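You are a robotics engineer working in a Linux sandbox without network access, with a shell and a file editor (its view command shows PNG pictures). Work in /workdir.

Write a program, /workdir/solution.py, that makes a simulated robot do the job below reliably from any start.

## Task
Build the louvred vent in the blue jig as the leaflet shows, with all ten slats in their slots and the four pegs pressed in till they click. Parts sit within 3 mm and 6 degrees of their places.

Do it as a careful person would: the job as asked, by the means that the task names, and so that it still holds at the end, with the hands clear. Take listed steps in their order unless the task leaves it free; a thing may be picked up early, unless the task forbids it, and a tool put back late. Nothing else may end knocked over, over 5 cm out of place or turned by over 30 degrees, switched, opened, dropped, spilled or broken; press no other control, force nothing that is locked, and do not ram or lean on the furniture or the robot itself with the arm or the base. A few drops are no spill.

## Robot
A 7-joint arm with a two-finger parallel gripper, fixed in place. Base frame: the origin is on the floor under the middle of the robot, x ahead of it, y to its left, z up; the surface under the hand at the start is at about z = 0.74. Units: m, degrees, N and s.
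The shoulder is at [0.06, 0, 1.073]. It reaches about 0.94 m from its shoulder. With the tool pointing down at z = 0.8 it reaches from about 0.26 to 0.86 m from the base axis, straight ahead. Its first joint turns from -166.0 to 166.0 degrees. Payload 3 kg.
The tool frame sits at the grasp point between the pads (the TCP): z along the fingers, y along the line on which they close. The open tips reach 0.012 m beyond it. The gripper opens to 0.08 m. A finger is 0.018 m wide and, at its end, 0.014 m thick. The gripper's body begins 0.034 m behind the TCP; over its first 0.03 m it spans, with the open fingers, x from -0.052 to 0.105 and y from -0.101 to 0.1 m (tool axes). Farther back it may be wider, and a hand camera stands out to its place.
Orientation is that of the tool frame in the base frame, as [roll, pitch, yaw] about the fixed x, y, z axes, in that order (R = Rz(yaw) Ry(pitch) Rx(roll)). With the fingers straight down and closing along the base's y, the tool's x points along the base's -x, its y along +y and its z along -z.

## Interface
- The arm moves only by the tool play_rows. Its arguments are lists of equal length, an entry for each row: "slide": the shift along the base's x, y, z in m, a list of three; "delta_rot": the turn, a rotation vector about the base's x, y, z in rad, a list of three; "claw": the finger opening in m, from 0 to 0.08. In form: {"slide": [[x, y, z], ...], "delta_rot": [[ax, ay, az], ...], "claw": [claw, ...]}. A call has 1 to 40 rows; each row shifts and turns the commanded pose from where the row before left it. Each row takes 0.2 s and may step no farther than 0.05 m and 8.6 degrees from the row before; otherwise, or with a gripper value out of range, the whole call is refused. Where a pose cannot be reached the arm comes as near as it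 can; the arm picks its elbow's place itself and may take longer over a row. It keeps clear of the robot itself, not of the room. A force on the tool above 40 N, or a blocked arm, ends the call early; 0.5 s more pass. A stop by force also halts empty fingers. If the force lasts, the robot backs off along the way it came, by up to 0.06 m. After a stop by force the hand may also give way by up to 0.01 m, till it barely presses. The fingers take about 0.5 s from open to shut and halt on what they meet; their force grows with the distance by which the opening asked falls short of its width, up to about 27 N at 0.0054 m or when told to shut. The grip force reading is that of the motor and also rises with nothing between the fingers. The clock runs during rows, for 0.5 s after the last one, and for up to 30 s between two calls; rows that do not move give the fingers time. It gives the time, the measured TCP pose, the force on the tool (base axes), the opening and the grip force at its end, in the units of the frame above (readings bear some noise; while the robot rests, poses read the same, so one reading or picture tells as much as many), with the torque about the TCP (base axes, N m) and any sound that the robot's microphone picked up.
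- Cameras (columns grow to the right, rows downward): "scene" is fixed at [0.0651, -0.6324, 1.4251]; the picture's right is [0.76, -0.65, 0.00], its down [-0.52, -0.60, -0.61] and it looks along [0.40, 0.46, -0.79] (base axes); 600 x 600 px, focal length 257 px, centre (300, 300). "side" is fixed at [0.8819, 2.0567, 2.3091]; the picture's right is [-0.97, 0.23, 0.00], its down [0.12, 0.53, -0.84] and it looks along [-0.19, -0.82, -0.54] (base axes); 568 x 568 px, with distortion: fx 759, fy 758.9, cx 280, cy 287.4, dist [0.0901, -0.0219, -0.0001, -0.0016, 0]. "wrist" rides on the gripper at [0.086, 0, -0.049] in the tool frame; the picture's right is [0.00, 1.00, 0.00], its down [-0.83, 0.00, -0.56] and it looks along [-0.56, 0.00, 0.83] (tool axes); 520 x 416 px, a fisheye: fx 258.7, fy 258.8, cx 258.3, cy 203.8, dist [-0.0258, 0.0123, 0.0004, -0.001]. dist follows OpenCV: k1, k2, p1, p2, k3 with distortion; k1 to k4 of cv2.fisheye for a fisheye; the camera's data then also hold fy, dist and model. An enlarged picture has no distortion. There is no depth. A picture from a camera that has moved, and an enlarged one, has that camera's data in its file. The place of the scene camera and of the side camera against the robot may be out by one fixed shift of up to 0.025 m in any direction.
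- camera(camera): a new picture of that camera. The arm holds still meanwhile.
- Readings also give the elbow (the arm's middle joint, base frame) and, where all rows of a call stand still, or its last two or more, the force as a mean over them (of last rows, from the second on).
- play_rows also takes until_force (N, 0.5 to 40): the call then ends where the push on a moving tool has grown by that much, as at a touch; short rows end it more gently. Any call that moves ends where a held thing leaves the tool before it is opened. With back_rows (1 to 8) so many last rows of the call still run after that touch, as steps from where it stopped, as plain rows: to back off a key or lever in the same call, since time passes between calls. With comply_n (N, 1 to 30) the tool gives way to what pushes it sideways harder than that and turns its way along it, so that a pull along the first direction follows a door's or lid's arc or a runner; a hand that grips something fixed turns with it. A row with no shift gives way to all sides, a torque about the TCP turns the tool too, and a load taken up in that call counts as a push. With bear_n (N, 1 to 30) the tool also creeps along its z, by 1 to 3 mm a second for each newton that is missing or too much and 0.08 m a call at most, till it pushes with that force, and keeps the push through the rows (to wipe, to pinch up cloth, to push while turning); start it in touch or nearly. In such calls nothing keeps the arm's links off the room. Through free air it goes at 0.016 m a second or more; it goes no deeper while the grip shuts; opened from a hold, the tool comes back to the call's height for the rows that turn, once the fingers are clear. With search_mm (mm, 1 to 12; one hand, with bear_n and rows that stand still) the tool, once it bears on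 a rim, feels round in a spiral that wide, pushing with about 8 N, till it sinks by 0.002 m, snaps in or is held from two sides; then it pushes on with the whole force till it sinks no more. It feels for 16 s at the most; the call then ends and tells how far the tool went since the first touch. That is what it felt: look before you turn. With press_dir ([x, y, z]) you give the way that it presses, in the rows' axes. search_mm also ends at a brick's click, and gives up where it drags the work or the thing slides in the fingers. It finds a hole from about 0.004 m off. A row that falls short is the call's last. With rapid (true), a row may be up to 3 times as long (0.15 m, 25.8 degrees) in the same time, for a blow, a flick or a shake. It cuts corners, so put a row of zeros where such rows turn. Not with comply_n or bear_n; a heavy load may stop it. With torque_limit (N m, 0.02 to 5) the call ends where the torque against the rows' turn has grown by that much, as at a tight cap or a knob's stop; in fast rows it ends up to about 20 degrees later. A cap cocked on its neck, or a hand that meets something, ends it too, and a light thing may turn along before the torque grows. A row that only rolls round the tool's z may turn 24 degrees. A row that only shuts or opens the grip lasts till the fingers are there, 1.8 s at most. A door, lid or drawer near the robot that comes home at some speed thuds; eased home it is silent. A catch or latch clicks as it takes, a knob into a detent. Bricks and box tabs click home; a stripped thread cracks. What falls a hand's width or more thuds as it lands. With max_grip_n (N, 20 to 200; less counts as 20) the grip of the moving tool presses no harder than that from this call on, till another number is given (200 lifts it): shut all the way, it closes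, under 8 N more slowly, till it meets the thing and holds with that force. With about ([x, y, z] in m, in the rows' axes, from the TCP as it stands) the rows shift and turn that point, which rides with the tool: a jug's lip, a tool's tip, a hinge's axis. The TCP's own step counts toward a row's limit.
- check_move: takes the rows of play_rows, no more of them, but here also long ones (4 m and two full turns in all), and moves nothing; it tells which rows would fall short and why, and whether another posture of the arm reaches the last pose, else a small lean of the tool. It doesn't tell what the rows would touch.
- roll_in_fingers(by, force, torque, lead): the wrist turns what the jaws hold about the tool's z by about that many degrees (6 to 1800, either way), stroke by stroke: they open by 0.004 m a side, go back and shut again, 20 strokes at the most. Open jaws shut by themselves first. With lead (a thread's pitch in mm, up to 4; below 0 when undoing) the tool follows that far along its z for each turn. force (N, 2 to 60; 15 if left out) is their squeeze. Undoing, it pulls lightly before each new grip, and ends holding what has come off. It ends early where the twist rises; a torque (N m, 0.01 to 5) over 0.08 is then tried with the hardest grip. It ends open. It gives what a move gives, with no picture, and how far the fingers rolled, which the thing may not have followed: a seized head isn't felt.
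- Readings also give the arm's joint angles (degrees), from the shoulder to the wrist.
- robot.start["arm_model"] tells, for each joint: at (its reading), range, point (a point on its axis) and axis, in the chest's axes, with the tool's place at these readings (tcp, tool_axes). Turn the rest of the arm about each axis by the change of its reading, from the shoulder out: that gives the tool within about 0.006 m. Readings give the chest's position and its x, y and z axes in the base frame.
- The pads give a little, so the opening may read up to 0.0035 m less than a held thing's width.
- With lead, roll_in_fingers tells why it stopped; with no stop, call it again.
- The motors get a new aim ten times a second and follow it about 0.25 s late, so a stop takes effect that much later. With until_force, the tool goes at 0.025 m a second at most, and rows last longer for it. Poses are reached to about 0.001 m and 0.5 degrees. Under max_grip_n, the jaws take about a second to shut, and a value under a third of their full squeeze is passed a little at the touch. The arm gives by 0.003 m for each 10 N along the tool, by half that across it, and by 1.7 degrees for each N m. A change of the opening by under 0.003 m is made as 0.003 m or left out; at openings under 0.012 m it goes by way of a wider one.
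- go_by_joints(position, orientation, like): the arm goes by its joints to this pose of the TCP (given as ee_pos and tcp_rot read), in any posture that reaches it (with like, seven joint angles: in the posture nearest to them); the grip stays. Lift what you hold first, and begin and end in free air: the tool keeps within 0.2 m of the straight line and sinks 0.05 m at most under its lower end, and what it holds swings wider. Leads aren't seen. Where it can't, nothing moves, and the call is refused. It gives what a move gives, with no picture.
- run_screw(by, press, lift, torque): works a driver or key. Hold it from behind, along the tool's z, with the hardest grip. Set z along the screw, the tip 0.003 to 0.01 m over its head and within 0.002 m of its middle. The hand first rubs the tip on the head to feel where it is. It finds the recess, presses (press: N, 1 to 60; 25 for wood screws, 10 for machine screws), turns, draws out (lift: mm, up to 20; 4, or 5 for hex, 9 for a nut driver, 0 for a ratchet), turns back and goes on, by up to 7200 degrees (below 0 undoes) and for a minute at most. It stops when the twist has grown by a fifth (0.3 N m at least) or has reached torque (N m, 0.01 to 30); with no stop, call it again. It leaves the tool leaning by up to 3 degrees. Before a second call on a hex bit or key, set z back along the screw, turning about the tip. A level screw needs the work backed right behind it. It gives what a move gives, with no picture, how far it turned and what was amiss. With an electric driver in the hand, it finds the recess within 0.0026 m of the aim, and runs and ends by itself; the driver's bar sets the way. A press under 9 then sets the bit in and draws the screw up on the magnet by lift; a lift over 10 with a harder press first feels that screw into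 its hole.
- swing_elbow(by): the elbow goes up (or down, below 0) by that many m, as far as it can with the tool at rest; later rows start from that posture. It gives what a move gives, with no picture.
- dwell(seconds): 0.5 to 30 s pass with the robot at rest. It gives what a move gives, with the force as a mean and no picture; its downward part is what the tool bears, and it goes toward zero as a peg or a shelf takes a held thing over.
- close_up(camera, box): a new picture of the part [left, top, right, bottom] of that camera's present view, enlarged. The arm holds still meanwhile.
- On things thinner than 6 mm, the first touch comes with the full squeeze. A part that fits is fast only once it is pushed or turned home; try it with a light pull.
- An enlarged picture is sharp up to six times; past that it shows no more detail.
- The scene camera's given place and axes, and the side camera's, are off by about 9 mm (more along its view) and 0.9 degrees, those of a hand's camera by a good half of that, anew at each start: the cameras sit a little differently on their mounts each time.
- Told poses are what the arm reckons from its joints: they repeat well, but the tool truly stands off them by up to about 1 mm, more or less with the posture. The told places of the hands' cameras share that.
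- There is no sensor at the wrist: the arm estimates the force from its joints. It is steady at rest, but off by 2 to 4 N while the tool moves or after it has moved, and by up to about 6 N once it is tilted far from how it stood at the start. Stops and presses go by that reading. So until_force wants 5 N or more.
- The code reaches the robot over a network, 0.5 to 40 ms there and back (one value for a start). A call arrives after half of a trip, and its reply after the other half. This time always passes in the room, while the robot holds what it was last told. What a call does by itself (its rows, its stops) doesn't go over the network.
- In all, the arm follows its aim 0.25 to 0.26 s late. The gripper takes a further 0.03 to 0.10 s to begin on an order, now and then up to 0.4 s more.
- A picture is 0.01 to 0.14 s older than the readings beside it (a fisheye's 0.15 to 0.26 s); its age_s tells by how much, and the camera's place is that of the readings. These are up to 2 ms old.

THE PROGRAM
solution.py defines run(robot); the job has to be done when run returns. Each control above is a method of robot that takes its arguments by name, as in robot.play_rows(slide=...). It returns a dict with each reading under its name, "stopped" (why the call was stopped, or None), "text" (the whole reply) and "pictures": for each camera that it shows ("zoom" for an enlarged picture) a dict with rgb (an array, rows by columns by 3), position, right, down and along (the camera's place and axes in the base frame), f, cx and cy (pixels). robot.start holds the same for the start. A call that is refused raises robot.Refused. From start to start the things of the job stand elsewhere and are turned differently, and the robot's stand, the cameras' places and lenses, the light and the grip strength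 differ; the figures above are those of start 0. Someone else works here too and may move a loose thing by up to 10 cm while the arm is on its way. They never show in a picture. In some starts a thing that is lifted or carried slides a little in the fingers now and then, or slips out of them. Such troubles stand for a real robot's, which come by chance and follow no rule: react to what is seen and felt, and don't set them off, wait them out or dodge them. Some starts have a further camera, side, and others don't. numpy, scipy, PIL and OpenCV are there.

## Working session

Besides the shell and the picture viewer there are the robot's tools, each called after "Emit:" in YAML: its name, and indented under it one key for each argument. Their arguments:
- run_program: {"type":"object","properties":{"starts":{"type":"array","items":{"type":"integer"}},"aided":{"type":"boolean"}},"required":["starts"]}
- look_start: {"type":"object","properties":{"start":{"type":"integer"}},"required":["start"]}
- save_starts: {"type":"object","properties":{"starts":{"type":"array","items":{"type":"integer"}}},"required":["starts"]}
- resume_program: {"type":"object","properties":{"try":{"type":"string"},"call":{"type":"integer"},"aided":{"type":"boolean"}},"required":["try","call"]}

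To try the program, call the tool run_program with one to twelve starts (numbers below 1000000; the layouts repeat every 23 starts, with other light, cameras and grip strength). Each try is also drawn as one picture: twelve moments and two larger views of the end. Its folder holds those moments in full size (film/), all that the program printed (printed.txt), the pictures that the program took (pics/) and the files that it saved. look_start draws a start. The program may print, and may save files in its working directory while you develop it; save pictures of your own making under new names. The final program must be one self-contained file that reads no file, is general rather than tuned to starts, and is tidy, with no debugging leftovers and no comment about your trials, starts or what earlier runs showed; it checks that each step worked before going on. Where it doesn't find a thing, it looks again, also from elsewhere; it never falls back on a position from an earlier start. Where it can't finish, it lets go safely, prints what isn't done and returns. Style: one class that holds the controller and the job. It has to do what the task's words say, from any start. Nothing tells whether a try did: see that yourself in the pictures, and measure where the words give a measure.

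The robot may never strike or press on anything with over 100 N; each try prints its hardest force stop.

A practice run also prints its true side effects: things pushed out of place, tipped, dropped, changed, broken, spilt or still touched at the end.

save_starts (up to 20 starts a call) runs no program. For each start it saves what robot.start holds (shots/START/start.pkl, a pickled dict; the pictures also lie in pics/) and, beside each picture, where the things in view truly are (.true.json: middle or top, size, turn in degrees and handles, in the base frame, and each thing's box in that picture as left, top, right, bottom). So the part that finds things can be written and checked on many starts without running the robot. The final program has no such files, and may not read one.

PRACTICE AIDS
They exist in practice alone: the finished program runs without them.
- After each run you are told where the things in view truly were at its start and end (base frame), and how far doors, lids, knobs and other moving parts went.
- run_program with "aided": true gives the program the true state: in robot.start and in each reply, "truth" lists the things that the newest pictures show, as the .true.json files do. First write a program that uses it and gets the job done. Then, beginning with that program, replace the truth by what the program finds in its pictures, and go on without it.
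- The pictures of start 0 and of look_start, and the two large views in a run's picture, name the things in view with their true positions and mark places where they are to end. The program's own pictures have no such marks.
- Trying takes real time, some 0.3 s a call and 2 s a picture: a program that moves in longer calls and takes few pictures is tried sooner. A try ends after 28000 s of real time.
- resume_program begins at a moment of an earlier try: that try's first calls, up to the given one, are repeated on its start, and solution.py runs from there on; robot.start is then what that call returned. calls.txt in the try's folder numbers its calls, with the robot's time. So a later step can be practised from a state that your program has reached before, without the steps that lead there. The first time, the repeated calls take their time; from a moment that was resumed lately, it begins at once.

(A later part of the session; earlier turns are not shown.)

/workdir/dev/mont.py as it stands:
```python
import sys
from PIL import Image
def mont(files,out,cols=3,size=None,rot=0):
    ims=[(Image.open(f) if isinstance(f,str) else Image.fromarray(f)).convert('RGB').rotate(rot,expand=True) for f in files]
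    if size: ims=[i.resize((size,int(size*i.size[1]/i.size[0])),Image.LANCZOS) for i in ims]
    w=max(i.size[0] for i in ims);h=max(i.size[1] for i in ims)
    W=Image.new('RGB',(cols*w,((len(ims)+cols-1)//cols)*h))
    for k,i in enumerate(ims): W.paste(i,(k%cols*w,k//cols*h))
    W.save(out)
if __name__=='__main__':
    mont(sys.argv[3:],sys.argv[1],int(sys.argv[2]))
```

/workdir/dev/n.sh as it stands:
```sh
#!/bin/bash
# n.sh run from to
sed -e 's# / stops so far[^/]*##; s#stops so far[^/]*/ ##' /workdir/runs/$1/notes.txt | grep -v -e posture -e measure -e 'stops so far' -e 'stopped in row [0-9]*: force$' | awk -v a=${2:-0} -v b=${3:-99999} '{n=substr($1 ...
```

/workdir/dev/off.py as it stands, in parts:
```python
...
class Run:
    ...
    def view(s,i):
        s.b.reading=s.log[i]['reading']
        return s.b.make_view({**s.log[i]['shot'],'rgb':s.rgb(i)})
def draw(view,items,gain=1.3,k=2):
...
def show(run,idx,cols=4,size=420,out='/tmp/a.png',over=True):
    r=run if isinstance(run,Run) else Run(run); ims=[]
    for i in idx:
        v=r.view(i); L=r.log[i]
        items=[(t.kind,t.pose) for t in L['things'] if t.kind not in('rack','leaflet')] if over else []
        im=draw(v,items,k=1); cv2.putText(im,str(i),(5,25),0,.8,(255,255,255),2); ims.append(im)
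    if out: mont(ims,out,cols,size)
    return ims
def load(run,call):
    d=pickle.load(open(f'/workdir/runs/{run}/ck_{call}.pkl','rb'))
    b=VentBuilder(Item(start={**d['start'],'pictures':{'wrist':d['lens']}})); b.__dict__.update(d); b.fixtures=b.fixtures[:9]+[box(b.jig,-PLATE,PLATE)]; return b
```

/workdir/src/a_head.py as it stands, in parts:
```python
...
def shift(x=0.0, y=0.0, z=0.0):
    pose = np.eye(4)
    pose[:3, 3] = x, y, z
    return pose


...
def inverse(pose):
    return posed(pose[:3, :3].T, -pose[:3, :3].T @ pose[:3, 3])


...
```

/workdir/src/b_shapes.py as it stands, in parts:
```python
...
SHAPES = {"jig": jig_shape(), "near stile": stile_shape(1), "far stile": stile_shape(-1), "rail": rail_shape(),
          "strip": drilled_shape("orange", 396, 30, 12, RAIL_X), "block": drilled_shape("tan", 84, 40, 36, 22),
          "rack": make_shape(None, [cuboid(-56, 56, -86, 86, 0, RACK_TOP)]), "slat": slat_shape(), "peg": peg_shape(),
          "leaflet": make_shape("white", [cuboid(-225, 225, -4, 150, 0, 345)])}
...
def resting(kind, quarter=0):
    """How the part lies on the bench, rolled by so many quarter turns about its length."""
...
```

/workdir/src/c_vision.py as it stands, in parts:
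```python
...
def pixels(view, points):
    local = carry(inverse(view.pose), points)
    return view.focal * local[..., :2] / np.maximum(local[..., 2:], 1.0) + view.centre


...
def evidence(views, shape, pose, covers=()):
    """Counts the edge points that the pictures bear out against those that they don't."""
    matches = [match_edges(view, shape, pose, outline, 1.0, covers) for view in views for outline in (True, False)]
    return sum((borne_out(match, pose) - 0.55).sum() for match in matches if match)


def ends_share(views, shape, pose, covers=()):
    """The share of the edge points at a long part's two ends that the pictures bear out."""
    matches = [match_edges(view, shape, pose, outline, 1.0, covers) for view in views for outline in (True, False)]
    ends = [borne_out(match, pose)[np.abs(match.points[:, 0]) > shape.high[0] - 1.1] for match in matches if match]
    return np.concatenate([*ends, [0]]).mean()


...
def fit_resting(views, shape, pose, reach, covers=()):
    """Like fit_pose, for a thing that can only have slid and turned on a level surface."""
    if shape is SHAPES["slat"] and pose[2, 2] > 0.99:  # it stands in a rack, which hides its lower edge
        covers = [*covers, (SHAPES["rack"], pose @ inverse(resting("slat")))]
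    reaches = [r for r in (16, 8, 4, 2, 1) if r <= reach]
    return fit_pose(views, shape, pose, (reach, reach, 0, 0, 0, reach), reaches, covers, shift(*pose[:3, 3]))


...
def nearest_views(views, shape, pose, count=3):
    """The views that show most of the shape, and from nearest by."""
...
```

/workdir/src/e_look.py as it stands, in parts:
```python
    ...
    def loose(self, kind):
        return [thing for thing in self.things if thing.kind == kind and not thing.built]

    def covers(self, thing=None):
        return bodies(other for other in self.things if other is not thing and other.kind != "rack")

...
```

```bash
cd /workdir; sed -n 175,335p src/e_look.py
```

```text
    def take_stock(self, views):
        for kind, count in STOCK.items():
            self.things += self.find_upright(views, kind, count)
            if kind == "slat":
                self.add_racks()
        self.find_missing(views)

    def settled(self, kind, pose):
        """The thing at a pose that was fitted freely; set exactly level if it lies on the bench."""
        if kind == "peg":
            pose = level_peg(pose)
        elif kind in ("strip", "slat") and quarter_of(kind, pose) > 1:
            pose = pose @ rolled(kind, 180)
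        quarter = quarter_of(kind, pose)
        flat = pose @ inverse(resting(kind, quarter))
        middle = bounds(kind, pose)[:, 3]
        level_pose = shift(z=self.bench) @ turn("z", bearing(flat[:3, 0])) @ resting(kind, quarter)
        level_pose[:2, 3] += middle[:2] - bounds(kind, level_pose)[:2, 3]
        if np.abs(carry(pose - level_pose, SHAPES[kind].corners)).max() < 3.5:
            return new_thing(kind, level_pose, fallen=quarter > 0, inspected=True)
        return new_thing(kind, pose, fallen=True, inspected=True)

    def fit_freely(self, views, kind, guess):
        """The pose of a thing that may lie any way up near the guess, and the share of edges borne out."""
        def best():
            sunk = -gaps(np.array([bounds(kind, pose) for pose, _ in fits]), self.obstacles()[:2]).clip(max=0)
            worths = [share for _, share in fits] - 0.02 * sunk
            return max((fit for fit, worth in zip(fits, worths) if worth > worths.max() - doubt),
                       key=lambda fit: evidence(views, shape, fit[0], covers))

        shape, covers = SHAPES[kind], self.covers()
        doubt = 0.2 if "stile" in kind else 0.03  # a stile's plain faces fit easily, its slots don't
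        rolls = range(0, {"peg": 1, "block": 1, "strip": 180, "slat": 180}.get(kind, 360), 30)
        fits = [fit_resting(views, shape, guess, 8, covers)]
        for reaches in ((16, 8, 4, 2, 1), (8, 4, 2, 1)):
            middle = bounds(kind, guess)[:, 3]
            for roll, flip in product(rolls, FLIPS if kind == "peg" or "stile" in kind else [0]):
                pose = guess @ rolled(kind, roll, flip)
                for slack, steps in (((15, 15, 15, 0, 8, 8), reaches), ((8, 8, 8, 15, 8, 8), reaches[1:])):
                    fits.append(fit_pose(views, shape, pose, slack, steps, covers, posed(pose[:3, :3], middle)))
                    pose = fits[-1][0]
            fits.append(fit_lengthwise(views, shape, best()[0], covers))
            guess = best()[0]
        return best()

    def inspect(self, kind, guess):
        """Looks from three sides at what may be a thing of the kind, whichever way up; None if it is none."""
        shape, middle, views = SHAPES[kind], bounds(kind, guess)[:, 3], []
        reach = np.linalg.norm(shape.high - shape.low) / 2 + 35
        for heading in (110, 0, -110):
            headings = bearing(middle[:2] - SHOULDER) + heading * np.array([1, 0.5, 0])
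            self.look_from(middle, 120 + reach, headings, (0, 20, 40, -20), 25)
            views.append(self.anchored(self.picture(middle + ring(0, 0, 0, reach))))
        pose, share = self.fit_freely(views, kind, guess)
        note("inspect", kind, views[0].n, share, pp(inverse(self.jig) @ pose), quarter_of(kind, pose), "from", pp(inverse(self.jig) @ guess))
        twins = [bounds(kind, thing.pose) for thing in self.things
                 if thing.kind == kind and abs(thing.pose[:3, 0] @ pose[:3, 0]) > 0.97]
        known = gaps(bounds(kind, pose)[None], twins) < -0.7 * min(shape.high - shape.low)
        return self.settled(kind, pose) if share > 0.55 and not known else None

    def search(self, views, kind):
        """Looks for a thing that may have fallen any way up, and onto others."""
        guesses = [(thing.pose, 0.6) for thing in self.lost if thing.kind == kind]
        for height, quarter in product(range(0, 61, 12), [0] if kind in ("peg", "block") else (0, 1)):
            guesses += self.likely_poses(views, kind, 2, quarter, height)
        tried = []
        for pose, _ in sorted(guesses, key=lambda guess: -guess[1]):
            middle = bounds(kind, pose)[:, 3]
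            if len(tried) < 4 and all(np.linalg.norm(middle - other) > 20 for other in tried):
                tried.append(middle)
                if thing := self.inspect(kind, pose):
                    return thing
        return None

    def find_missing(self, views):
        for kind, count in STOCK.items():
            while sum(thing.kind == kind for thing in self.things) < count and (thing := self.search(views, kind)):
                self.things.append(thing)
                self.lost = [other for other in self.lost if other.kind != kind]
        self.add_racks()

    def look_again(self, aside):
        """Finds the loose things that are no longer where they were."""
        views = self.survey_views(aside)
        for thing in [thing for kind in STOCK for thing in self.loose(kind)]:
            shape = SHAPES[thing.kind]
            pose, share = fit_resting(nearest_views(views, shape, thing.pose), shape, thing.pose, 4, self.covers(thing))
            if share < 0.6: note("still there?", thing.kind, share, apart(pose, thing.pose)[0])
            if share < 0.45 or np.abs(carry(pose - thing.pose, shape.corners)).max() > 5:
                self.forget(thing)
        self.find_missing(views)
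        if self.lost:
            raise InterruptedError(f"the {self.lost[0].kind} was not found again")

    def forget(self, thing):
        self.things = [other for other in self.things if other is not thing]

    def lose(self, thing, why):
        """Gives up what was known of the thing, but for where it would be had it fallen straight down."""
        self.forget(thing)
        poses = np.array([shift(z=-depth) @ thing.pose for depth in range(0, 600, 3)])
        gap = gaps(carry_boxes(poses, [bounds(thing.kind, np.eye(4))]), self.obstacles())
        self.lost.append(new_thing(thing.kind, poses[np.argmax(gap < 1)]))
        raise InterruptedError(f"the {thing.kind} {why}")

    def tell_stiles_apart(self):
        """Only a close look shows on which side the slots are, and which way they lean."""
        stiles = self.loose("near stile") + self.loose("far stile")
        kinds, readings = [stile.kind for stile in stiles], []
        for stile in stiles:
            views, covers = [], self.covers(stile)
            for x in (-70, 70):
                part = stile.pose @ shift(x, 0, FRAME_TOP)
                self.look_at(part[:3, 3], 200)
                views.append(self.picture(carry(part, cuboid(-130, 130, -35, 35, -40, 0))))
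            fits = {kind: [fit_lengthwise(views, SHAPES[kind], stile.pose @ turn("z", angle), covers)[0]
                           for angle in (0, 180)] for kind in kinds}
            readings.append({kind: max(((slot_score(views, SHAPES[kind], pose, covers), pose) for pose in poses),
                                       key=lambda fit: fit[0]) for kind, poses in fits.items()})
            note("stile", stile.kind, [(kind, np.array([slot_score(views, SHAPES[kind], pose, covers) for pose in poses])) for kind, poses in fits.items()])
        kinds = max(kinds, kinds[::-1], key=lambda order: sum(seen[kind][0] for seen, kind in zip(readings, order)))
        for stile, seen, kind in zip(stiles, readings, kinds):
            stile.kind, stile.pose = kind, seen[kind][1]

    def add_racks(self):
        """A rack stands under every row of five slats."""
        slats = [slat for slat in self.loose("slat") if not slat.fallen]
        for slat in slats:
            row = [other for other in slats if apart(slat.pose, other.pose)[0] < 2.3 * RACK_PITCH]
            if len(row) == 5:
                self.things = [thing for thing in self.things
                               if thing.kind != "rack" or apart(thing.pose, slat.pose)[0] > 150]
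                self.things.append(new_thing("rack", slat.pose @ inverse(resting("slat"))))

    def loose(self, kind):
        return [thing for thing in self.things if thing.kind == kind and not thing.built]

    def covers(self, thing=None):
        return bodies(other for other in self.things if other is not thing and other.kind != "rack")

    def see(self, thing, margin=12):
        shape = SHAPES[thing.kind]
        corners = cuboid(*np.c_[shape.low - margin, shape.high + margin].ravel())
        return self.picture(carry(thing.pose, np.vstack([corners * (share, 1, 1) for share in (1, 0.5, 0)])))

    def look_at(self, point, distance):
        headings = heading_of(self.aim), *(bearing(point[:2] - SHOULDER) + np.array([0, 45, -45, 180]))
        self.look_from(point, distance, headings, (25, 10, 40, -10, -25), 25)

    def anchored(self, view):
        """Takes the arm's error out of a view, if it shows enough of the jig."""
        pose, share = fit_pose([view], SHAPES["jig"], self.jig, (1, 1, 1, 0.2, 0.2, 0.2), (4, 2, 1), self.covers(),
                               pivot=shift(*view.pose[:3, 3]))
        if share > 0.65:
            view.pose = self.jig @ inverse(pose) @ view.pose
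        return view

    def see_from_above(self, thing, margin=25):
        self.look_at(bounds(thing.kind, thing.pose)[:, 3], 150 + 0.8 * SHAPES[thing.kind].high[0])
        return self.anchored(self.see(thing, margin))
```

```bash
cd /workdir; bash dev/n.sh 041_start34 50 92 | grep -v -e drift -e found; echo; bash dev/n.sh 041_start35 467 700 | grep -v drift
```

```text
[50] CHECKPOINT prepared 50 t 115.6
[50] move aside peg (420.74 228.8 -0.85 22.07 81.9 -24.52) (241.74 270.28 -0.85 43.78 75.57 -48.62)
[52] pick peg 24 share 0.61 0.62 (-0.1 -0.31 -0.97 1.21 -0 -0.13) 72 (-10.34 -6.7 -12.91 77.81 -42.12 -50.53)
[61]   grip 14.5 (0.41 0.21 -0.93 0.24 0.24 -0.23) [-0.8, 0.4, 3.4]
[62] SETBACK the peg was not caught by the fingers
[63] CHECKPOINT setback 63 t 143.0
[88] still there? peg 0.55 0.13
[91] inspect peg 35 0.72 (413.62 262.09 -1.89 13.64 83.44 -19.11) 0 from (413.16 261.21 -0.85 14.65 83.08 -16.27)
[91] move aside peg (-348.2 189.36 -0.85 -110.5 18.18 122.72) (-321.22 187.62 -0.85 -8.29 83.71 9.21)

[467] inspect rail 122 0.95 (361.12 39.11 -9.02 0 -0.85 169.67) 0 from (360 38 -8.8 0 0 167.88)
[470] pick rail 125 share 0.93 0.93 (0.3 0.33 0 -0 -0 0.01) 52 (0 0 37.7 0 0 0)
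[479]   grip 35.5 (0.14 -0.17 0.12 -0.1 0 -0.02) [0.1, 0.2, 1.9]
[484]   in hand 127 (0 -0 0) 0.86 0.86
[484]   true rail (-0.53 -0.53 0.87) 0 (40)
[484]   sight near stile 0.75 (-1.28 0.02)
[484]   sight rail 0.98 (-0.27 -0.11)
[489]   down (0 0) 0.24 (0.13 0.34) [-0.8, -1.3, 6.7] [0.18, 0.34, -0.03]
[494]   placed 128 0.92 (0.2 0.4 0.33 0 -0.26 0.12) (0.24 0.6 0.76)
[495] CHECKPOINT right rail 495 t 988.5
[497] pick slat 129 share 0.68 0.68 (-0.51 -0.05 -0 -0 0 0.06) 17 (0 0 18 0 0 0)
[506]   grip 5.0 (0.01 -0.39 -0.5 -0.08 -0.03 0.07) [0.2, -2.3, 0.1]
[511]   in hand 131 (-0.4 -2 0) 0.56 0.55
[511]   TRUE-BIG slat (-14.07 0.53 0.44) 120 (34)
[511]   sight near stile 0.88 (-0.05 -0.07)
[511]   sight slat 0.6 (-0.21 -0.72)
[517]   in hand 132 (0.63 -1.47 -6) 0.65 0.54
[517]   down (0 0) 4.3 (5.06 3.54) [-0.6, -1.2, 0.1] [0.15, 0.16, 0.01]
[521]   in hand 133 (-0.1 6 1) 0.49 0.39
[521]   down (0 1.2) 1.31 (1.36 1.27) [-2.2, -2.3, 6.8] [0.18, -0.14, -0.16]
[527]   placed 134 0.44 (-0.05 0 37.44 -0 -4.78 -0.13)
[527] SETBACK the slat is not in its slot
[528] CHECKPOINT setback 528 t 1035.0
[549] still there? slat 0.52 1.14
[556] inspect slat 145 0.68 (-95.23 17.81 28.93 82.95 58.77 78.45) 1 from (-94 18 42.2 69.95 68.24 68.24)
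[556] rerack 32 (-419.63 -48.27 77.7 -17.04 -88.82 -17.04)
[558] pick slat 148 share 1.0 1.0 (0.06 -0.02 0.01 0.01 0.04 -0) 50 (56.7 13.19 0 -87.75 23.51 -23.51)
[567]   grip 34.7 (0.71 0.03 -0.16 0.12 -0.09 0.02) [0.9, -0.4, 1.2]
[573]   in hand 150 (0 -0.4 0) 0.49 0.48
[573]   true slat (0.63 -0.26 0.03) 90 (149)
[578]   down (-0 -0) 0.05 (0.09 0.09) [1.1, 1.4, 3.7] [0.09, 0.0, 0.13]
[588] inspect slat 151 0.7 (-416.66 -40.91 76.78 -22.43 -87.45 -12.02) 3 from (-419.96 -48.48 77.79 -17.21 -88.9 -16.9)
[588] rerack 12 (-419.63 -48.27 21.2 33.91 176.78 0)
[591] pick slat 154 share 0.92 0.91 (0.05 -0.39 -0.84 -0 -0 -0) 13 (56.7 -0 -14.89 173.87 0 46.59)
[598]   grip 5.1 (-0.23 0.51 -0.62 0.25 -0.19 -0.01) [0.4, 1.1, 4.0]
[604]   in hand 156 (-0.4 -0 0) 0.44 0.44
[604]   true slat (-1.06 -0.18 -0.05) 90 (36)
[609]   down (-0 -0) 17.02 (16.99 16.99) [0.3, 0.3, 3.7] [0.22, 0.1, -0.21]
[615]   down (0.44 1.11) 17.02 (16.99 16.99) [1.3, -0.5, 3.1] [0.25, 0.08, -0.29]
[621]   down (-0.44 -1.11) 16.92 (16.89 16.89) [1.2, -0.3, 4.0] [0.12, 0.18, -0.3]
[627]   down (0.89 2.23) 17.02 (17.09 17.09) [1.2, 0.7, 3.7] [0.2, 0.19, -0.42]
[633]   down (-0.89 -2.23) 17.02 (16.89 16.89) [1.8, -0.3, 3.3] [0.07, 0.08, -0.3]
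[639]   down (1.33 3.34) 17.12 (17.19 17.19) [-0.9, 0.8, 2.4] [0.11, 0.13, -0.16]
[642]   down (-1.33 -3.34) 16.82 (16.89 16.89) [0.9, 0.1, 2.8] [0.05, 0.07, -0.22]
[648]   down (1.78 4.46) 16.12 (15.99 15.99) [-0.3, -0.2, 4.4] [0.21, 0.12, -0.4]
[654]   down (-1.78 -4.46) 17.12 (17.19 17.19) [1.8, -0.2, 2.7] [0.03, -0.04, -0.18]
[660]   down (2.22 5.57) 12.82 (12.89 12.89) [0.4, 1.3, 3.3] [0.02, 0.13, -0.18]
[666]   down (-2.22 -5.57) 16.82 (16.69 16.69) [0.7, 0.2, 3.0] [0.2, 0.08, -0.23]
[669]   down (2.66 6.69) 16.83 (17.09 17.09) [0.0, 0.2, 3.0] [0.02, -0.07, -0.31]
[675]   down (-2.66 -6.69) 17.02 (17.29 17.29) [0.4, -0.5, 3.0] [0.11, 0.09, -0.07]
[681]   down (3.11 7.8) 17.13 (16.59 16.59) [1.1, 1.3, 2.8] [-0.15, -0.08, -0.13]
[687]   down (-3.11 -7.8) 17.12 (17.28 17.28) [0.8, 0.8, 3.6] [0.09, -0.03, -0.22]
[693]   down (3.55 8.92) 17.03 (17.09 17.09) [-0.6, 0.5, 2.6] [-0.05, 0.1, -0.29]
[699]   down (-3.55 -8.92) 17.12 (16.88 16.88) [1.1, 0.3, 4.0] [-0.09, 0.13, -0.21]
[700] SETBACK the slat did not go into its place
```

```bash
cd /workdir; cat dev/h_log.py | head -70; grep -n -A28 'def slide_between' src/c_vision.py; grep -a -h TRUE-BIG runs/*/notes.txt | cut -c1-80 | sort | uniq | head -60; cat > /tmp/t.py <<'E'
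exec(open('/workdir/dev/off.py').read())
show('041_start35',[129,130,131,132,133,134],3,460)
E
python3 /tmp/t.py
```

```text
# ---- development harness
import pickle, time, os
np.set_printoptions(precision=2, suppress=True, linewidth=200)
LOG = []
def pp(T): return np.r_[T[:3,3],np.degrees(rotvec(T))]
NOTES=open('notes.txt','w')
def note(*a):
    print(f'[{CALLS[0]}]',*[round(float(x),2) if isinstance(x,(float,np.floating)) else ('('+' '.join(f'{v:.2f}'.rstrip('0').rstrip('.') for v in np.ravel(x))+')' if isinstance(x,np.ndarray) else x) for x in a],file=NOTES,flush=True)
CALLS=[0]
class Counted:
    def __init__(s,r): s._r=r; s.start=r.start; s.Refused=r.Refused
    def __getattr__(s,n):
        f=getattr(s._r,n)
        def g(**k):
            CALLS[0]+=1
            r=f(**k)
            if r.get('truth'): TRUTH[0]=r['truth'] if isinstance(r['truth'],list) else r['truth']['things']
            extra=[l for l in r['text'].split('\n') if l.split(':')[0] not in ('t','ee_pos','tcp_rot','force','torque','gripper_width','grip_force','joint angles','elbow','chest position','chest axes','mean force','stops so far') and not l.startswith('joints allow')]
            if extra and n not in ('close_up','camera'): note('      >',' / '.join(extra).replace('the force on the tool changed by as much as was asked; the commanded pose now lies on the row\'s line, as far along as the tool got','force')[:200])
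            return r
        return g
def lite(t): return Item(**{k:v for k,v in t.__dict__.items() if k!='snapshot'})
TRUTH=[None]
_cg=VentBuilder.check_grip
def _check(self,moves):
    t=self.held; c=bounds(t.kind,self.tool@t.grip)[:,3]; r=_cg(self,moves)
    if TRUTH[0] and t.kind!='peg' and moves is SLIDES:
        x=min(TRUTH[0],key=lambda x:np.linalg.norm(1000*np.array(x['centre'])-c)); d=self.tool[:3,:3].T@(1000*np.array(x['centre'])-c)
        note('  TRUE-BIG' if np.linalg.norm(d)>2.5 else '  true',t.kind,d,x['tilt'],np.diff(x['foot_top_z'])*1000)
    return r
VentBuilder.check_grip=_check
_mv = VentBuilder.make_view
def _make_view(self, shot):
    v = _mv(self, shot)
    v.n = len(LOG)
    LOG.append(pickle.loads(pickle.dumps(dict(shot={k: x for k, x in shot.items() if k != 'rgb'}, reading={k: x for k, x in self.reading.items() if k not in ('pictures', 'text', 'truth')},
                    things=[lite(t) for t in self.things], held=self.held and lite(self.held), call=CALLS[0]))))
    return v
VentBuilder.make_view = _make_view
def state(b):
    d={k: v for k, v in b.__dict__.items() if k not in ('robot','reading','start') and not callable(v)}
    for t in b.things:
        if t is not b.held: t.__dict__.pop('snapshot',None)
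    d['start']={k: v for k, v in b.start.items() if k != 'pictures'}
    return d
def dump(b):
    pickle.dump(dict(log=LOG, state=state(b), start=state(b)['start']), open('log.pkl', 'wb'))
def checkpoint(b,tag):
    b.follow([],rest=1)
    note('CHECKPOINT',tag,CALLS[0],'t',b.reading['t'])
    pickle.dump(state(b),open(f'ck_{CALLS[0]}.pkl','wb'))
def begin(robot,resume=None):
    robot=Counted(robot)
    if robot.start['t']>1:
        import glob
        hits=[(f.split('/')[-2],int(l.split()[-3])) for f in sorted(glob.glob('/workdir/runs/*/notes.txt')) for l in open(f) if 'CHECKPOINT' in l and abs(float(l.split()[-1])-robot.start['t'])<0.35]
        ee=1000*np.array(robot.start['ee_pos'])
        resume=min(hits,key=lambda h:np.linalg.norm(pickle.load(open('/workdir/runs/%s/ck_%d.pkl'%h,'rb'))['aim'][:3,3]-ee)); note('resumed',resume)
    if not resume: return VentBuilder(robot)
    d=pickle.load(open('/workdir/runs/%s/ck_%d.pkl'%resume,'rb'))
    b=VentBuilder(Item(start={**d['start'],'pictures':{'wrist':d['lens']}})); b.__dict__.update(d); b.robot=robot; b.reading=robot.start; [t.__dict__.setdefault(k,False) for t in b.things for k in ('fallen','inspected')]; CALLS[0]=resume[1]; b.fixtures=b.fixtures[:9]+[box(b.jig,-PLATE,PLATE)]
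    return b
195:def slide_between(before, after, shape, grip, moves):
196-    """Which of the moves a held thing has made between two like pictures of it; None if it has stayed."""
197-    points, at, normals = map(np.vstack, zip(*(model_edges(before, shape, before.tool @ grip, outline)
198-                                               for outline in (True, False))))
199-    across = normals * np.arange(-3, 4)[:, None, None]
200-    pattern, edges = sample(edge_strength(before), at + across).clip(0), edge_strength(after)
201-
202-    def worth(move):
203-        seen = sample(edges, pixels(after, carry(after.tool @ move @ grip, points)) + across)
204-        return (seen * pattern).sum() / (np.square(pattern).sum() + 1e-6) - 0.01 * abs(move[0, 3])
205-
206-    best = max(moves, key=worth)
207-    note("  in hand", after.n, pp(best)[[0, 2, 4]], worth(best), worth(np.eye(4)))
208-    return best if worth(best) > worth(np.eye(4)) + 0.15 else None
209-
210-
211-def nearest_views(views, shape, pose, count=3):
212-    """The views that show most of the shape, and from nearest by."""
213-    def worth(view):
214-        at = pixels(view, carry(pose, shape.corners))
215-        inside = ((at > 0) & (at < view.image.shape[1::-1])).all(1).mean()
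216-        return inside - np.linalg.norm(view.pose[:3, 3] - pose[:3, 3]) / 500
217-
218-    return sorted(views, key=worth)[-count:]
219-
220-
221-def bodies(things):
222-    return [(SHAPES[thing.kind], thing.pose) for thing in things]
223-
[117]   TRUE-BIG near stile (0.23 0.29 3.95) 0 (41)
[151]   TRUE-BIG near stile (0.51 -0.18 11.54) 0 (42)
[156]   TRUE-BIG far stile (32.9 0.43 -0.11) 0 (41)
[159]   TRUE-BIG rail (1.6 3.23 -2.2) 13 (47)
[219]   TRUE-BIG near stile (5.25 0.11 7.53) 0 (41)
[229]   TRUE-BIG slat (0.38 0.36 4.61) 120 (34)
[236]   TRUE-BIG slat (1.16 0.5 2.42) 120 (35)
[255]   TRUE-BIG far stile (32.57 -0.03 -0.93) 2 (57)
[282]   TRUE-BIG slat (0.82 0.18 4.15) 120 (35)
[284]   TRUE-BIG rail (-3.11 -0.49 -3.56) 7 (63)
[285]   TRUE-BIG near stile (1 0.04 2.33) 0 (41)
[305]   TRUE-BIG slat (0.81 0.43 3.28) 120 (35)
[312]   TRUE-BIG rail (-0.35 0.35 4.08) 0 (40)
[338]   TRUE-BIG slat (0.93 -0.07 3.72) 120 (35)
[347]   TRUE-BIG slat (0.22 0.44 2.55) 60 (34)
[383]   TRUE-BIG slat (0.15 -0.49 3.6) 120 (34)
[394]   TRUE-BIG slat (-2.6 0.38 0.34) 161 (54)
[408]   TRUE-BIG slat (0.19 -0.07 2.67) 120 (34)
[429]   TRUE-BIG rail (-4.41 -0.06 -3.23) 8 (66)
[435]   TRUE-BIG slat (-0.01 0.23 4.39) 60 (35)
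[511]   TRUE-BIG slat (-14.07 0.53 0.44) 120 (34)
[574]   TRUE-BIG slat (0.29 -0.19 2.79) 120 (34)
[583]   TRUE-BIG rail (-4.12 -0.18 -4.15) 6 (59)
[610]   TRUE-BIG strip (1.41 -0.4 2.64) 0 (13)
[705]   TRUE-BIG slat (1.28 -0.11 -2.63) 83 (150)
[721]   TRUE-BIG slat (0.22 0.32 4.97) 120 (34)
[741]   TRUE-BIG rail (-3.97 -0.44 -3.25) 7 (61)
[773]   TRUE-BIG slat (1.23 0.13 5.24) 91 (36)
```

View /tmp/a.png

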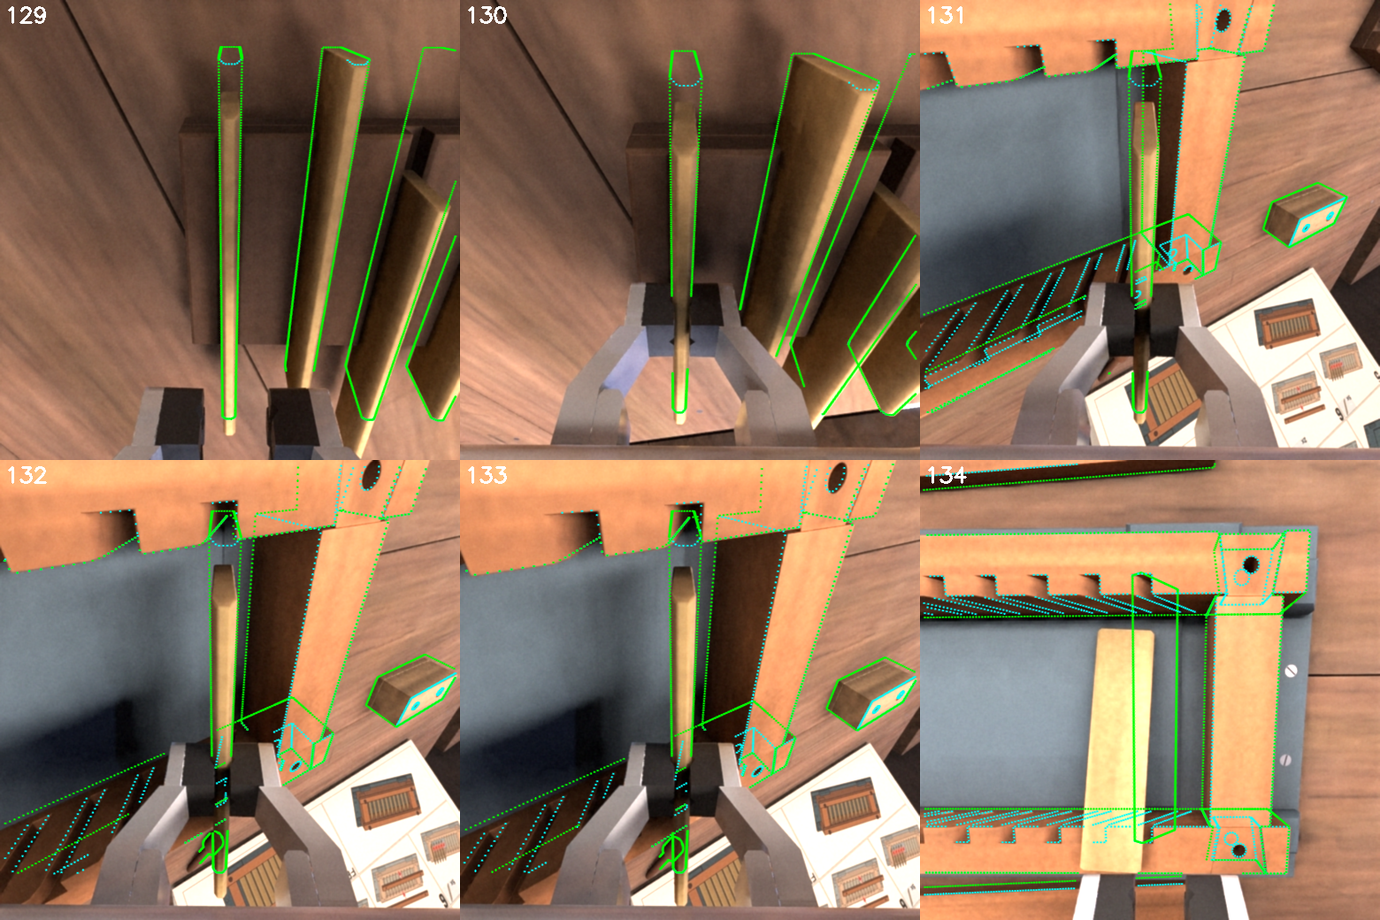

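```bash
cd /workdir; sed -n 60,194p src/c_vision.py
```

```text
def model_edges(view, shape, pose, outline, covers=()):
    """The visible points of the outline or the creases, their pixels and the normals there."""
    eye = carry(inverse(pose), view.pose[:3, 3])
    rows = shape.rims if outline else shape.creases
    if outline:
        facing = np.einsum("ijk,ik->ij", rows[:, 2:], eye - rows[:, 0]) > 0
        rows = rows[facing[:, 0] != facing[:, 1]]
    at = pixels(view, carry(pose, rows[:, 0]))
    rows = rows[((at > 4) & (at < np.array(view.image.shape[1::-1]) - 5)).all(1)]
    across = unit(np.cross(rows[:, 1], eye - rows[:, 0]))
    if outline:
        across *= np.sign(np.einsum("ij,ij->i", across, rows[:, 2] + rows[:, 3]))[:, None]
        behind = rows[:, 0] + 0.4 * across
        seen = ~hidden(behind + 500 * unit(behind - eye), eye, shape)
    else:
        seen = ~hidden(rows[:, 0], eye, shape)
    for cover, place in [*view.fingers, *covers]:
        into = inverse(place) @ pose
        seen[seen] = ~hidden(carry(into, rows[seen, 0]), carry(into, eye), cover)
    points, along, across = rows[seen, 0], rows[seen, 1], across[seen]
    at, ahead, beside = (pixels(view, carry(pose, points + 0.1 * step)) for step in (0, along, across))
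    normals = unit(ahead - at)[:, ::-1] * (1, -1)
    return points, at, normals * np.sign(np.einsum("ij,ij->i", normals, beside - at))[:, None]


def match_edges(view, shape, pose, outline, reach, covers=()):
    """Looks for the picture's edges within `reach` mm of the model's."""
    points, at, normals = model_edges(view, shape, pose, outline, covers)
    if not len(points):
        return None
    scale = view.focal / carry(inverse(view.pose) @ pose, points)[:, 2].clip(20)
    span = np.clip(reach * scale, 2.0, 70.0)
    steps = np.arange(-np.ceil(span.max()) - 4, np.ceil(span.max()) + 5)
    line = at[:, None] + normals[:, None] * steps[:, None]
    sideways = [offset * (normals[:, None, ::-1] * (1, -1)) for offset in (-1.5, 0, 1.5)]
    profile = sum(sample(view.image, line + offset) for offset in sideways) / 3
    slope = np.linalg.norm(profile[:, 2:] - profile[:, :-2], axis=2) / 2
    before, here, after, steps = slope[:, 1:-3], slope[:, 2:-2], slope[:, 3:-1], steps[3:-3]
    worth = here / (here + 6) * (here >= before) * (here > after) * (here > 1.5) * (np.abs(steps) <= span[:, None])
    if outline:
        likeness = sum(sample(view.masks[shape.colour], line + offset) for offset in sideways) / 3
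        inside, outside = likeness[:, :-6], likeness[:, 6:]
        worth = np.maximum(np.sqrt(worth) * (inside - outside), 0.6 * worth * inside)
    best = np.arange(len(at)), (worth * np.exp(-0.5 * (steps / span[:, None]) ** 2)).argmax(1)
    bend = np.minimum(before[best] - 2 * here[best] + after[best], -1e-6)
    offset = steps[best[1]] + (0.5 * (before[best] - after[best]) / bend).clip(-0.5, 0.5)
    return Item(view=view, points=points, normals=normals, found=at + normals * offset[:, None], span=span,
                weight=np.where(worth[best] > 0.15, worth[best], 0.0))


def misses(match, pose):
    """How many pixels the found edges lie off the model's."""
    return np.einsum("ij,ij->i", pixels(match.view, carry(pose, match.points)) - match.found, match.normals)


def borne_out(match, pose):
    return (np.abs(misses(match, pose)) < 0.5 * match.span) & (match.weight > 0)


def evidence(views, shape, pose, covers=()):
    """Counts the edge points that the pictures bear out against those that they don't."""
    matches = [match_edges(view, shape, pose, outline, 1.0, covers) for view in views for outline in (True, False)]
    return sum((borne_out(match, pose) - 0.55).sum() for match in matches if match)


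def ends_share(views, shape, pose, covers=()):
    """The share of the edge points at a long part's two ends that the pictures bear out."""
    matches = [match_edges(view, shape, pose, outline, 1.0, covers) for view in views for outline in (True, False)]
    ends = [borne_out(match, pose)[np.abs(match.points[:, 0]) > shape.high[0] - 1.1] for match in matches if match]
    return np.concatenate([*ends, [0]]).mean()


def fit_pose(views, shape, pose, slack, reaches, covers=(), pivot=None):
    """Moves the pose till the model's edges lie on the pictures'.

    `slack` tells how far the pose is expected to be off along and about the axes of `pivot`, else its own.
    Returns the pose and the share of the model's edges that the pictures bear out.
    """
    stiffness = 1 / np.maximum(np.r_[slack[:3], np.radians(slack[3:])], 1e-7) ** 2
    nudges = np.diag([1e-2] * 3 + [1e-4] * 3)
    pivot = pose if pivot is None else pivot
    offset, change, matches = inverse(pivot) @ pose, np.zeros(6), []
    for reach in reaches:
        kinds = (True, False) if reach <= 2.5 and len(shape.creases) else (True,)
        matches = [match_edges(view, shape, pivot @ twist(change) @ offset, kind, reach, covers)
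                   for view in views for kind in kinds]
        matches = [match for match in matches if match]
        if not matches:
            return pose, 0.0
        weight, span = (np.concatenate([getattr(m, key) for m in matches]) for key in ("weight", "span"))
        for tolerance in (0.8, 0.4, 0.25, 0.25):
            errors = [np.concatenate([misses(m, pivot @ twist(change + nudge) @ offset) for m in matches])
                      for nudge in (0, *nudges)]
            slopes = (np.array(errors[1:]) - errors[0]) / nudges.diagonal()[:, None]
            trust = slopes * weight / (1 + (errors[0] / (tolerance * span)) ** 2) ** 2 / span
            change -= np.linalg.solve(trust @ slopes.T + np.diag(stiffness), trust @ errors[0] + stiffness * change)
    pose = pivot @ twist(change) @ offset
    agree = np.concatenate([borne_out(match, pose) for match in matches])
    return pose, agree.mean() * min(1.0, len(agree) / 30)


def fit_resting(views, shape, pose, reach, covers=()):
    """Like fit_pose, for a thing that can only have slid and turned on a level surface."""
    if shape is SHAPES["slat"] and pose[2, 2] > 0.99:  # it stands in a rack, which hides its lower edge
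        covers = [*covers, (SHAPES["rack"], pose @ inverse(resting("slat")))]
    reaches = [r for r in (16, 8, 4, 2, 1) if r <= reach]
    return fit_pose(views, shape, pose, (reach, reach, 0, 0, 0, reach), reaches, covers, shift(*pose[:3, 3]))


def fit_lengthwise(views, shape, pose, covers=()):
    """Like fit_resting, for a long part that may lie far off along its length, which only its ends show."""
    first = pose, share = fit_resting(views, shape, pose, 8, covers)
    if shape.high[0] < 90 or share < 0.3 or (ends := ends_share(views, shape, pose, covers)) > 0.7:
        return first
    others = [fit_resting(views, shape, pose @ shift(x), 8, covers) for x in range(-56, 57, 8) if x]
    best = max([first, *others], key=lambda fit: evidence(views, shape, fit[0], covers))
    return best if ends_share(views, shape, best[0], covers) > ends + 0.15 else first


def slot_score(views, shape, pose, covers=()):
    """How strongly the pictures show a stile's slots where the pose puts them."""
    matches = [match for view in views if (match := match_edges(view, shape, pose, False, 1.5, covers))]
    scores = [(match.weight * np.exp(-(2 * misses(match, pose) / match.span) ** 2))
              [(np.abs(match.points[:, 0]) < 150) & ((np.abs(match.points[:, 1]) < 14.9) | (match.points[:, 2] < 39))]
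              for match in matches]
    return np.concatenate([*scores, [0.0]]).mean()


def edge_strength(view):
    logs = np.log(view.image + 12)
    slope = np.sqrt(sum(np.square(np.gradient(logs, axis=axis)).sum(2) for axis in (0, 1)))
    slope /= slope + 0.05
    return slope - cv2.GaussianBlur(slope, (0, 0), 2.5)
```

```bash
cd /workdir; nproc; cat > dev/slatlen.py <<'E'
exec(open('/workdir/dev/off.py').read())
import re
from multiprocessing import Pool
def job(name):
    try: r=Run(name)
    except Exception as e: return []
    idx=[int(m) for m in re.findall(r'pick slat (\d+)',open(r.dir+'/notes.txt').read())]
    if len(r.files)!=len(r.log): return []
    out=[]
    for i in (idx[::3] if name!='041_start35' else idx[:1]):
        v=r.view(i); L=r.log[i]; r.b.things=L['things']; r.b.held=None
        for t in r.b.things: t.__dict__.setdefault('fallen',False)
        t=min([t for t in L['things'] if t.kind=='slat' and not t.built],key=lambda t:np.linalg.norm((inverse(t.pose)@v.tool)[:2,3]))
        if t.fallen: continue
        sh=SHAPES['slat']; cov=r.b.covers(t); p0,s0=fit_resting([v],sh,t.pose,8,cov)
        cov2=[*cov,(SHAPES['rack'],p0@inverse(resting('slat')))]
        fits=[fit_resting([v],sh,p0@shift(x),8,cov)[0] for x in range(-24,25,6)]
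        xs=np.array([(inverse(p0)@f)[0,3] for f in fits]); ev=np.array([evidence([v],sh,f,cov2) for f in fits]); en=np.array([ends_share([v],sh,f,cov2) for f in fits])
        e0=evidence([v],sh,p0,cov2); n0=ends_share([v],sh,p0,cov2)
        far=np.abs(xs)>2.5; k=np.where(far,ev,-1e9).argmax()
        out.append(f'{name} {i} s {s0:.2f} moved {(inverse(t.pose)@p0)[0,3]:.1f} ends {n0:.2f} ev {e0:.0f} | best other x {xs[k]:.1f} dev {ev[k]-e0:.0f} dends {en[k]-n0:.2f}')
    return out
names=[d.split('/')[-1] for d in sorted(glob.glob('/workdir/runs/0[234]*')) if os.path.exists(d+'/log.pkl')]
with Pool(os.cpu_count()) as p: res=sum(p.map(job,names,1),[])
print(len(res))
res.sort(key=lambda l:-float(l.split('dev')[1].split()[0]))
print('\n'.join(res[:22])); print(res[len(res)//2])
E
time OMP_NUM_THREADS=1 OPENBLAS_NUM_THREADS=1 python3 dev/slatlen.py
```

```text
2
73
041_start35 129 s 0.68 moved -0.5 ends 0.14 ev 68 | best other x 13.9 dev 137 dends 0.80
041_start25 146 s 0.73 moved 2.7 ends 0.27 ev 36 | best other x 5.1 dev 27 dends 0.37
041_start34 92 s 0.67 moved -1.4 ends 0.69 ev 48 | best other x -3.4 dev -11 dends -0.47
041_start34 77 s 0.66 moved -0.9 ends 0.69 ev 69 | best other x -5.2 dev -16 dends -0.39
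041_start23 109 s 0.90 moved -0.6 ends 0.70 ev 193 | best other x -3.4 dev -19 dends -0.10
021_start14 69 s 0.84 moved 0.8 ends 0.74 ev 153 | best other x 6.8 dev -20 dends -0.04
021_start15 100 s 0.72 moved 1.7 ends 0.58 ev 59 | best other x 28.6 dev -20 dends -0.15
041_start25 162 s 0.74 moved 0.8 ends 0.46 ev 68 | best other x 5.1 dev -22 dends -0.11
030_start4 162 s 0.86 moved 1.2 ends 0.77 ev 171 | best other x 4.1 dev -23 dends -0.09
040_start25 206 s 0.85 moved 0.8 ends 0.85 ev 161 | best other x 5.7 dev -23 dends -0.12
040_start23 206 s 0.89 moved -0.9 ends 0.71 ev 185 | best other x -2.9 dev -24 dends -0.12
040_start35 131 s 0.85 moved 1.0 ends 0.75 ev 166 | best other x 3.3 dev -25 dends -0.12
030_start6 137 s 0.75 moved -0.3 ends 0.66 ev 81 | best other x -8.5 dev -27 dends -0.15
041_start25 120 s 0.85 moved 0.2 ends 0.88 ev 112 | best other x -5.1 dev -27 dends -0.21
021_start3 84 s 0.94 moved 2.5 ends 0.76 ev 214 | best other x 4.3 dev -28 dends -0.12
022_start7 88 s 0.96 moved 0.5 ends 0.85 ev 225 | best other x 2.6 dev -28 dends -0.18
022_start3 91 s 0.94 moved 1.9 ends 0.77 ev 211 | best other x 3.7 dev -29 dends -0.17
041_start34 117 s 0.89 moved 0.4 ends 0.89 ev 131 | best other x 6.4 dev -31 dends -0.26
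022_start3 61 s 0.86 moved -0.5 ends 0.86 ev 166 | best other x -4.4 dev -32 dends -0.14
021_start15 88 s 0.81 moved -0.9 ends 0.58 ev 99 | best other x 3.6 dev -33 dends -0.19
030_start6 152 s 0.83 moved -0.1 ends 0.80 ev 100 | best other x -6.1 dev -33 dends -0.22
040_start34 81 s 0.76 moved -0.6 ends 0.53 ev 78 | best other x 27.7 dev -33 dends -0.23
040_start35 98 s 0.86 moved 1.5 ends 0.77 ev 177 | best other x 4.8 dev -41 dends -0.21
real	0m19.250s
user	0m35.543s
sys	0m0.635s
```

```bash
cd /workdir; sed -i 's/if shape.high\[0\] < 90 or share < 0.3/if shape.high[0] < 70 or share < 0.3/' src/c_vision.py; cat > /tmp/t.py <<'E'
exec(open('/workdir/dev/off.py').read())
r=Run('041_start35'); b=load('041_start35',52)
t=min(b.loose('slat'),key=lambda t:np.linalg.norm((inverse(t.pose)@r.view(129).tool)[:2,3]))
ims=[]
for lo,hi in((0,24),(60,70),(92,103),(111,122)):
    vs=[]
    for i in range(lo,hi):
        v=r.view(i); v.n=i; vs.append(v)
    v=nearest_views(vs,SHAPES['slat'],t.pose,1)[0]
    im=draw(v,[(x.kind,x.pose) for x in b.loose('slat')],k=1); c=pixels(v,t.pose[:3,3][None])[0].astype(int)
    im=cv2.copyMakeBorder(im,250,250,250,250,0)[c[1]:c[1]+500,c[0]:c[0]+500].copy(); cv2.putText(im,str(v.n),(5,25),0,.8,(255,255,255),2); ims.append(im)
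mont(ims,'/tmp/a.png',4,400)
E
python3 /tmp/t.py; sed -n 95,174p src/e_look.py
```

```text
                                                (-1, -1, 30, 35, 35, 0), (-1, 1, 0, 0, 20, 25), (-1, -1, -90, 5, 15, 0),
                                                (1, 1, -90, 30, 25, 0), (1, -1, 0, 20, 15, -25), (1, 1, 0, -5, 25, 0)):
            corner = self.jig @ shift(175 * x, 72 * y)
            self.look_from(corner[:3, 3], 230, headings + heading, (pitch, 20), dip, roll)
            view = self.picture(carry(corner, ring(0, 0, 0, 70)))
            pose, share = fit_pose([view], shape, self.jig, (8, 8, 8, 1, 1, 1), (10, 5, 2.5, 1.2, 0.6))
            if share > 0.45:
                matches.append(match_edges(view, shape, pose, False, 0.6))
        if len(matches) < 7:
            raise RuntimeError("the jig was not seen well enough to calibrate the camera")
        self.solve_mount(matches)

    def solve_mount(self, matches):
        """Each picture may be a little off the place that the arm tells for it."""
        mount, jig = self.mount, shift(*self.jig[:3, 3]) @ turn("z", bearing(self.jig[:3, 0]))

        def errors(x):
            self.mount, self.jig = mount @ twist(x[:6]), jig @ twist(x[6:12])
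            for match, play in zip(matches, x[12:].reshape(-1, 3)):
                match.view.pose = shift(*play) @ match.view.tool @ self.mount
            priors = np.repeat(np.r_[300 * x[9:11], x[12:]], 20)
            return np.concatenate([misses(match, self.jig) * match.weight for match in matches] + [priors])

        scale = np.r_[np.repeat([1, 3e-3, 1, 3e-3], 3), np.ones(3 * len(matches))]
        rough = least_squares(errors, 0 * scale, x_scale=scale, max_nfev=10)
        errors(least_squares(errors, rough.x, x_scale=scale, loss="cauchy", f_scale=0.4, max_nfev=10).x)
        self.bench = self.jig[2, 3] - JIG_THICKNESS

    # ------------------------------------------------------------ finding the things

    def survey_views(self, aside=0):
        """Pictures of the whole bench from straight above."""
        views = []
        for k, y in enumerate((-60, 190)):
            for x in (480, 240, 0, -240, -480)[::(-1) ** k]:
                target = carry(self.jig, (x + aside, y + aside / 2, 0))
                out = target[:2] - SHOULDER
                self.look_from(target, 400, bearing(out) + np.array([0, 30, -30]), (15, 5, 30, -5, -15, -25), 20)
                views.append(self.picture(carry(self.jig, ring(x, y, 0, 240))))
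        return views

    def find_leaflet(self, views):
        """The leaflet stands behind the jig and leans back from its foot."""
        frame, half = self.jig @ shift(0, 260, -JIG_THICKNESS), np.array([640, 130])
        patches = blobs(colour_plan(views, "white", frame, (0,), half, 2.0) > 0.5, half, 2.0, 5000)
        if patches:
            corners = cv2.approxPolyDP(cv2.convexHull(max(patches, key=len)), 5, True)[:, 0]
            sides = np.roll(corners, -1, 0) - corners
            foot = sides[:, 0].argmax()
            pose = shift(*corners[foot] + sides[foot] / 2) @ turn("z", bearing(sides[foot])) @ turn("x", -25)
            self.things = [thing for thing in self.things if thing.kind != "leaflet"]
            self.things.append(new_thing("leaflet", frame @ pose))

    def likely_poses(self, views, kind, count, quarter=0, height=0):
        """Where the colours suggest a thing of the kind, lying so high over the bench, and how strongly."""
        shape, rest = SHAPES[kind], resting(kind, quarter)
        frame = self.jig @ shift(*SEARCH_MIDDLE, height - JIG_THICKNESS)
        top = carry(rest, shape.corners)[:, 2].max()
        levels = (6,) if kind == "peg" else (max(2, top - 18) if kind in ("rail", "slat") else 2, top - 2)
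        covers = [(other, pose) for other, pose in self.covers()
                  if other.colour == shape.colour or carry(pose, other.corners)[:, 2].max() > frame[2, 3] + 8]
        step = 4.0 if shape.high[0] > 90 else 2.0
        plan = colour_plan(views, shape.colour, frame, levels, SEARCH_HALF, step, covers)
        return [(frame @ place @ rest, likeness)
                for place, likeness in likely_places(plan, shape, rest, SEARCH_HALF, step, count)]

    def find_upright(self, views, kind, count):
        """Up to `count` things of the kind that lie properly on the bench."""
        shape, covers, found = SHAPES[kind], self.covers(), []
        for guess, likeness in self.likely_poses(views, kind, count + 3):
            near = nearest_views(views, shape, guess)
            pose, share = fit_lengthwise(near, shape, guess, covers)
            if kind == "peg" and gaps(bounds(kind, pose)[None], self.obstacles()[1:]) < -3:
                pose, share = fit_pose(near, shape, pose, (4, 4, 4, 15, 15, 0), (8, 4, 2, 1), covers)
                pose = level_peg(pose)
            if min(likeness, share) > 0.35 and likeness * share > 0.25:
                found.append((likeness * share, pose))
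        found.sort(key=lambda fit: -fit[0])
        note("found", kind, np.array([fit[0] for fit in found]))
        return [new_thing(kind, pose) for _, pose in found[:count]]
```

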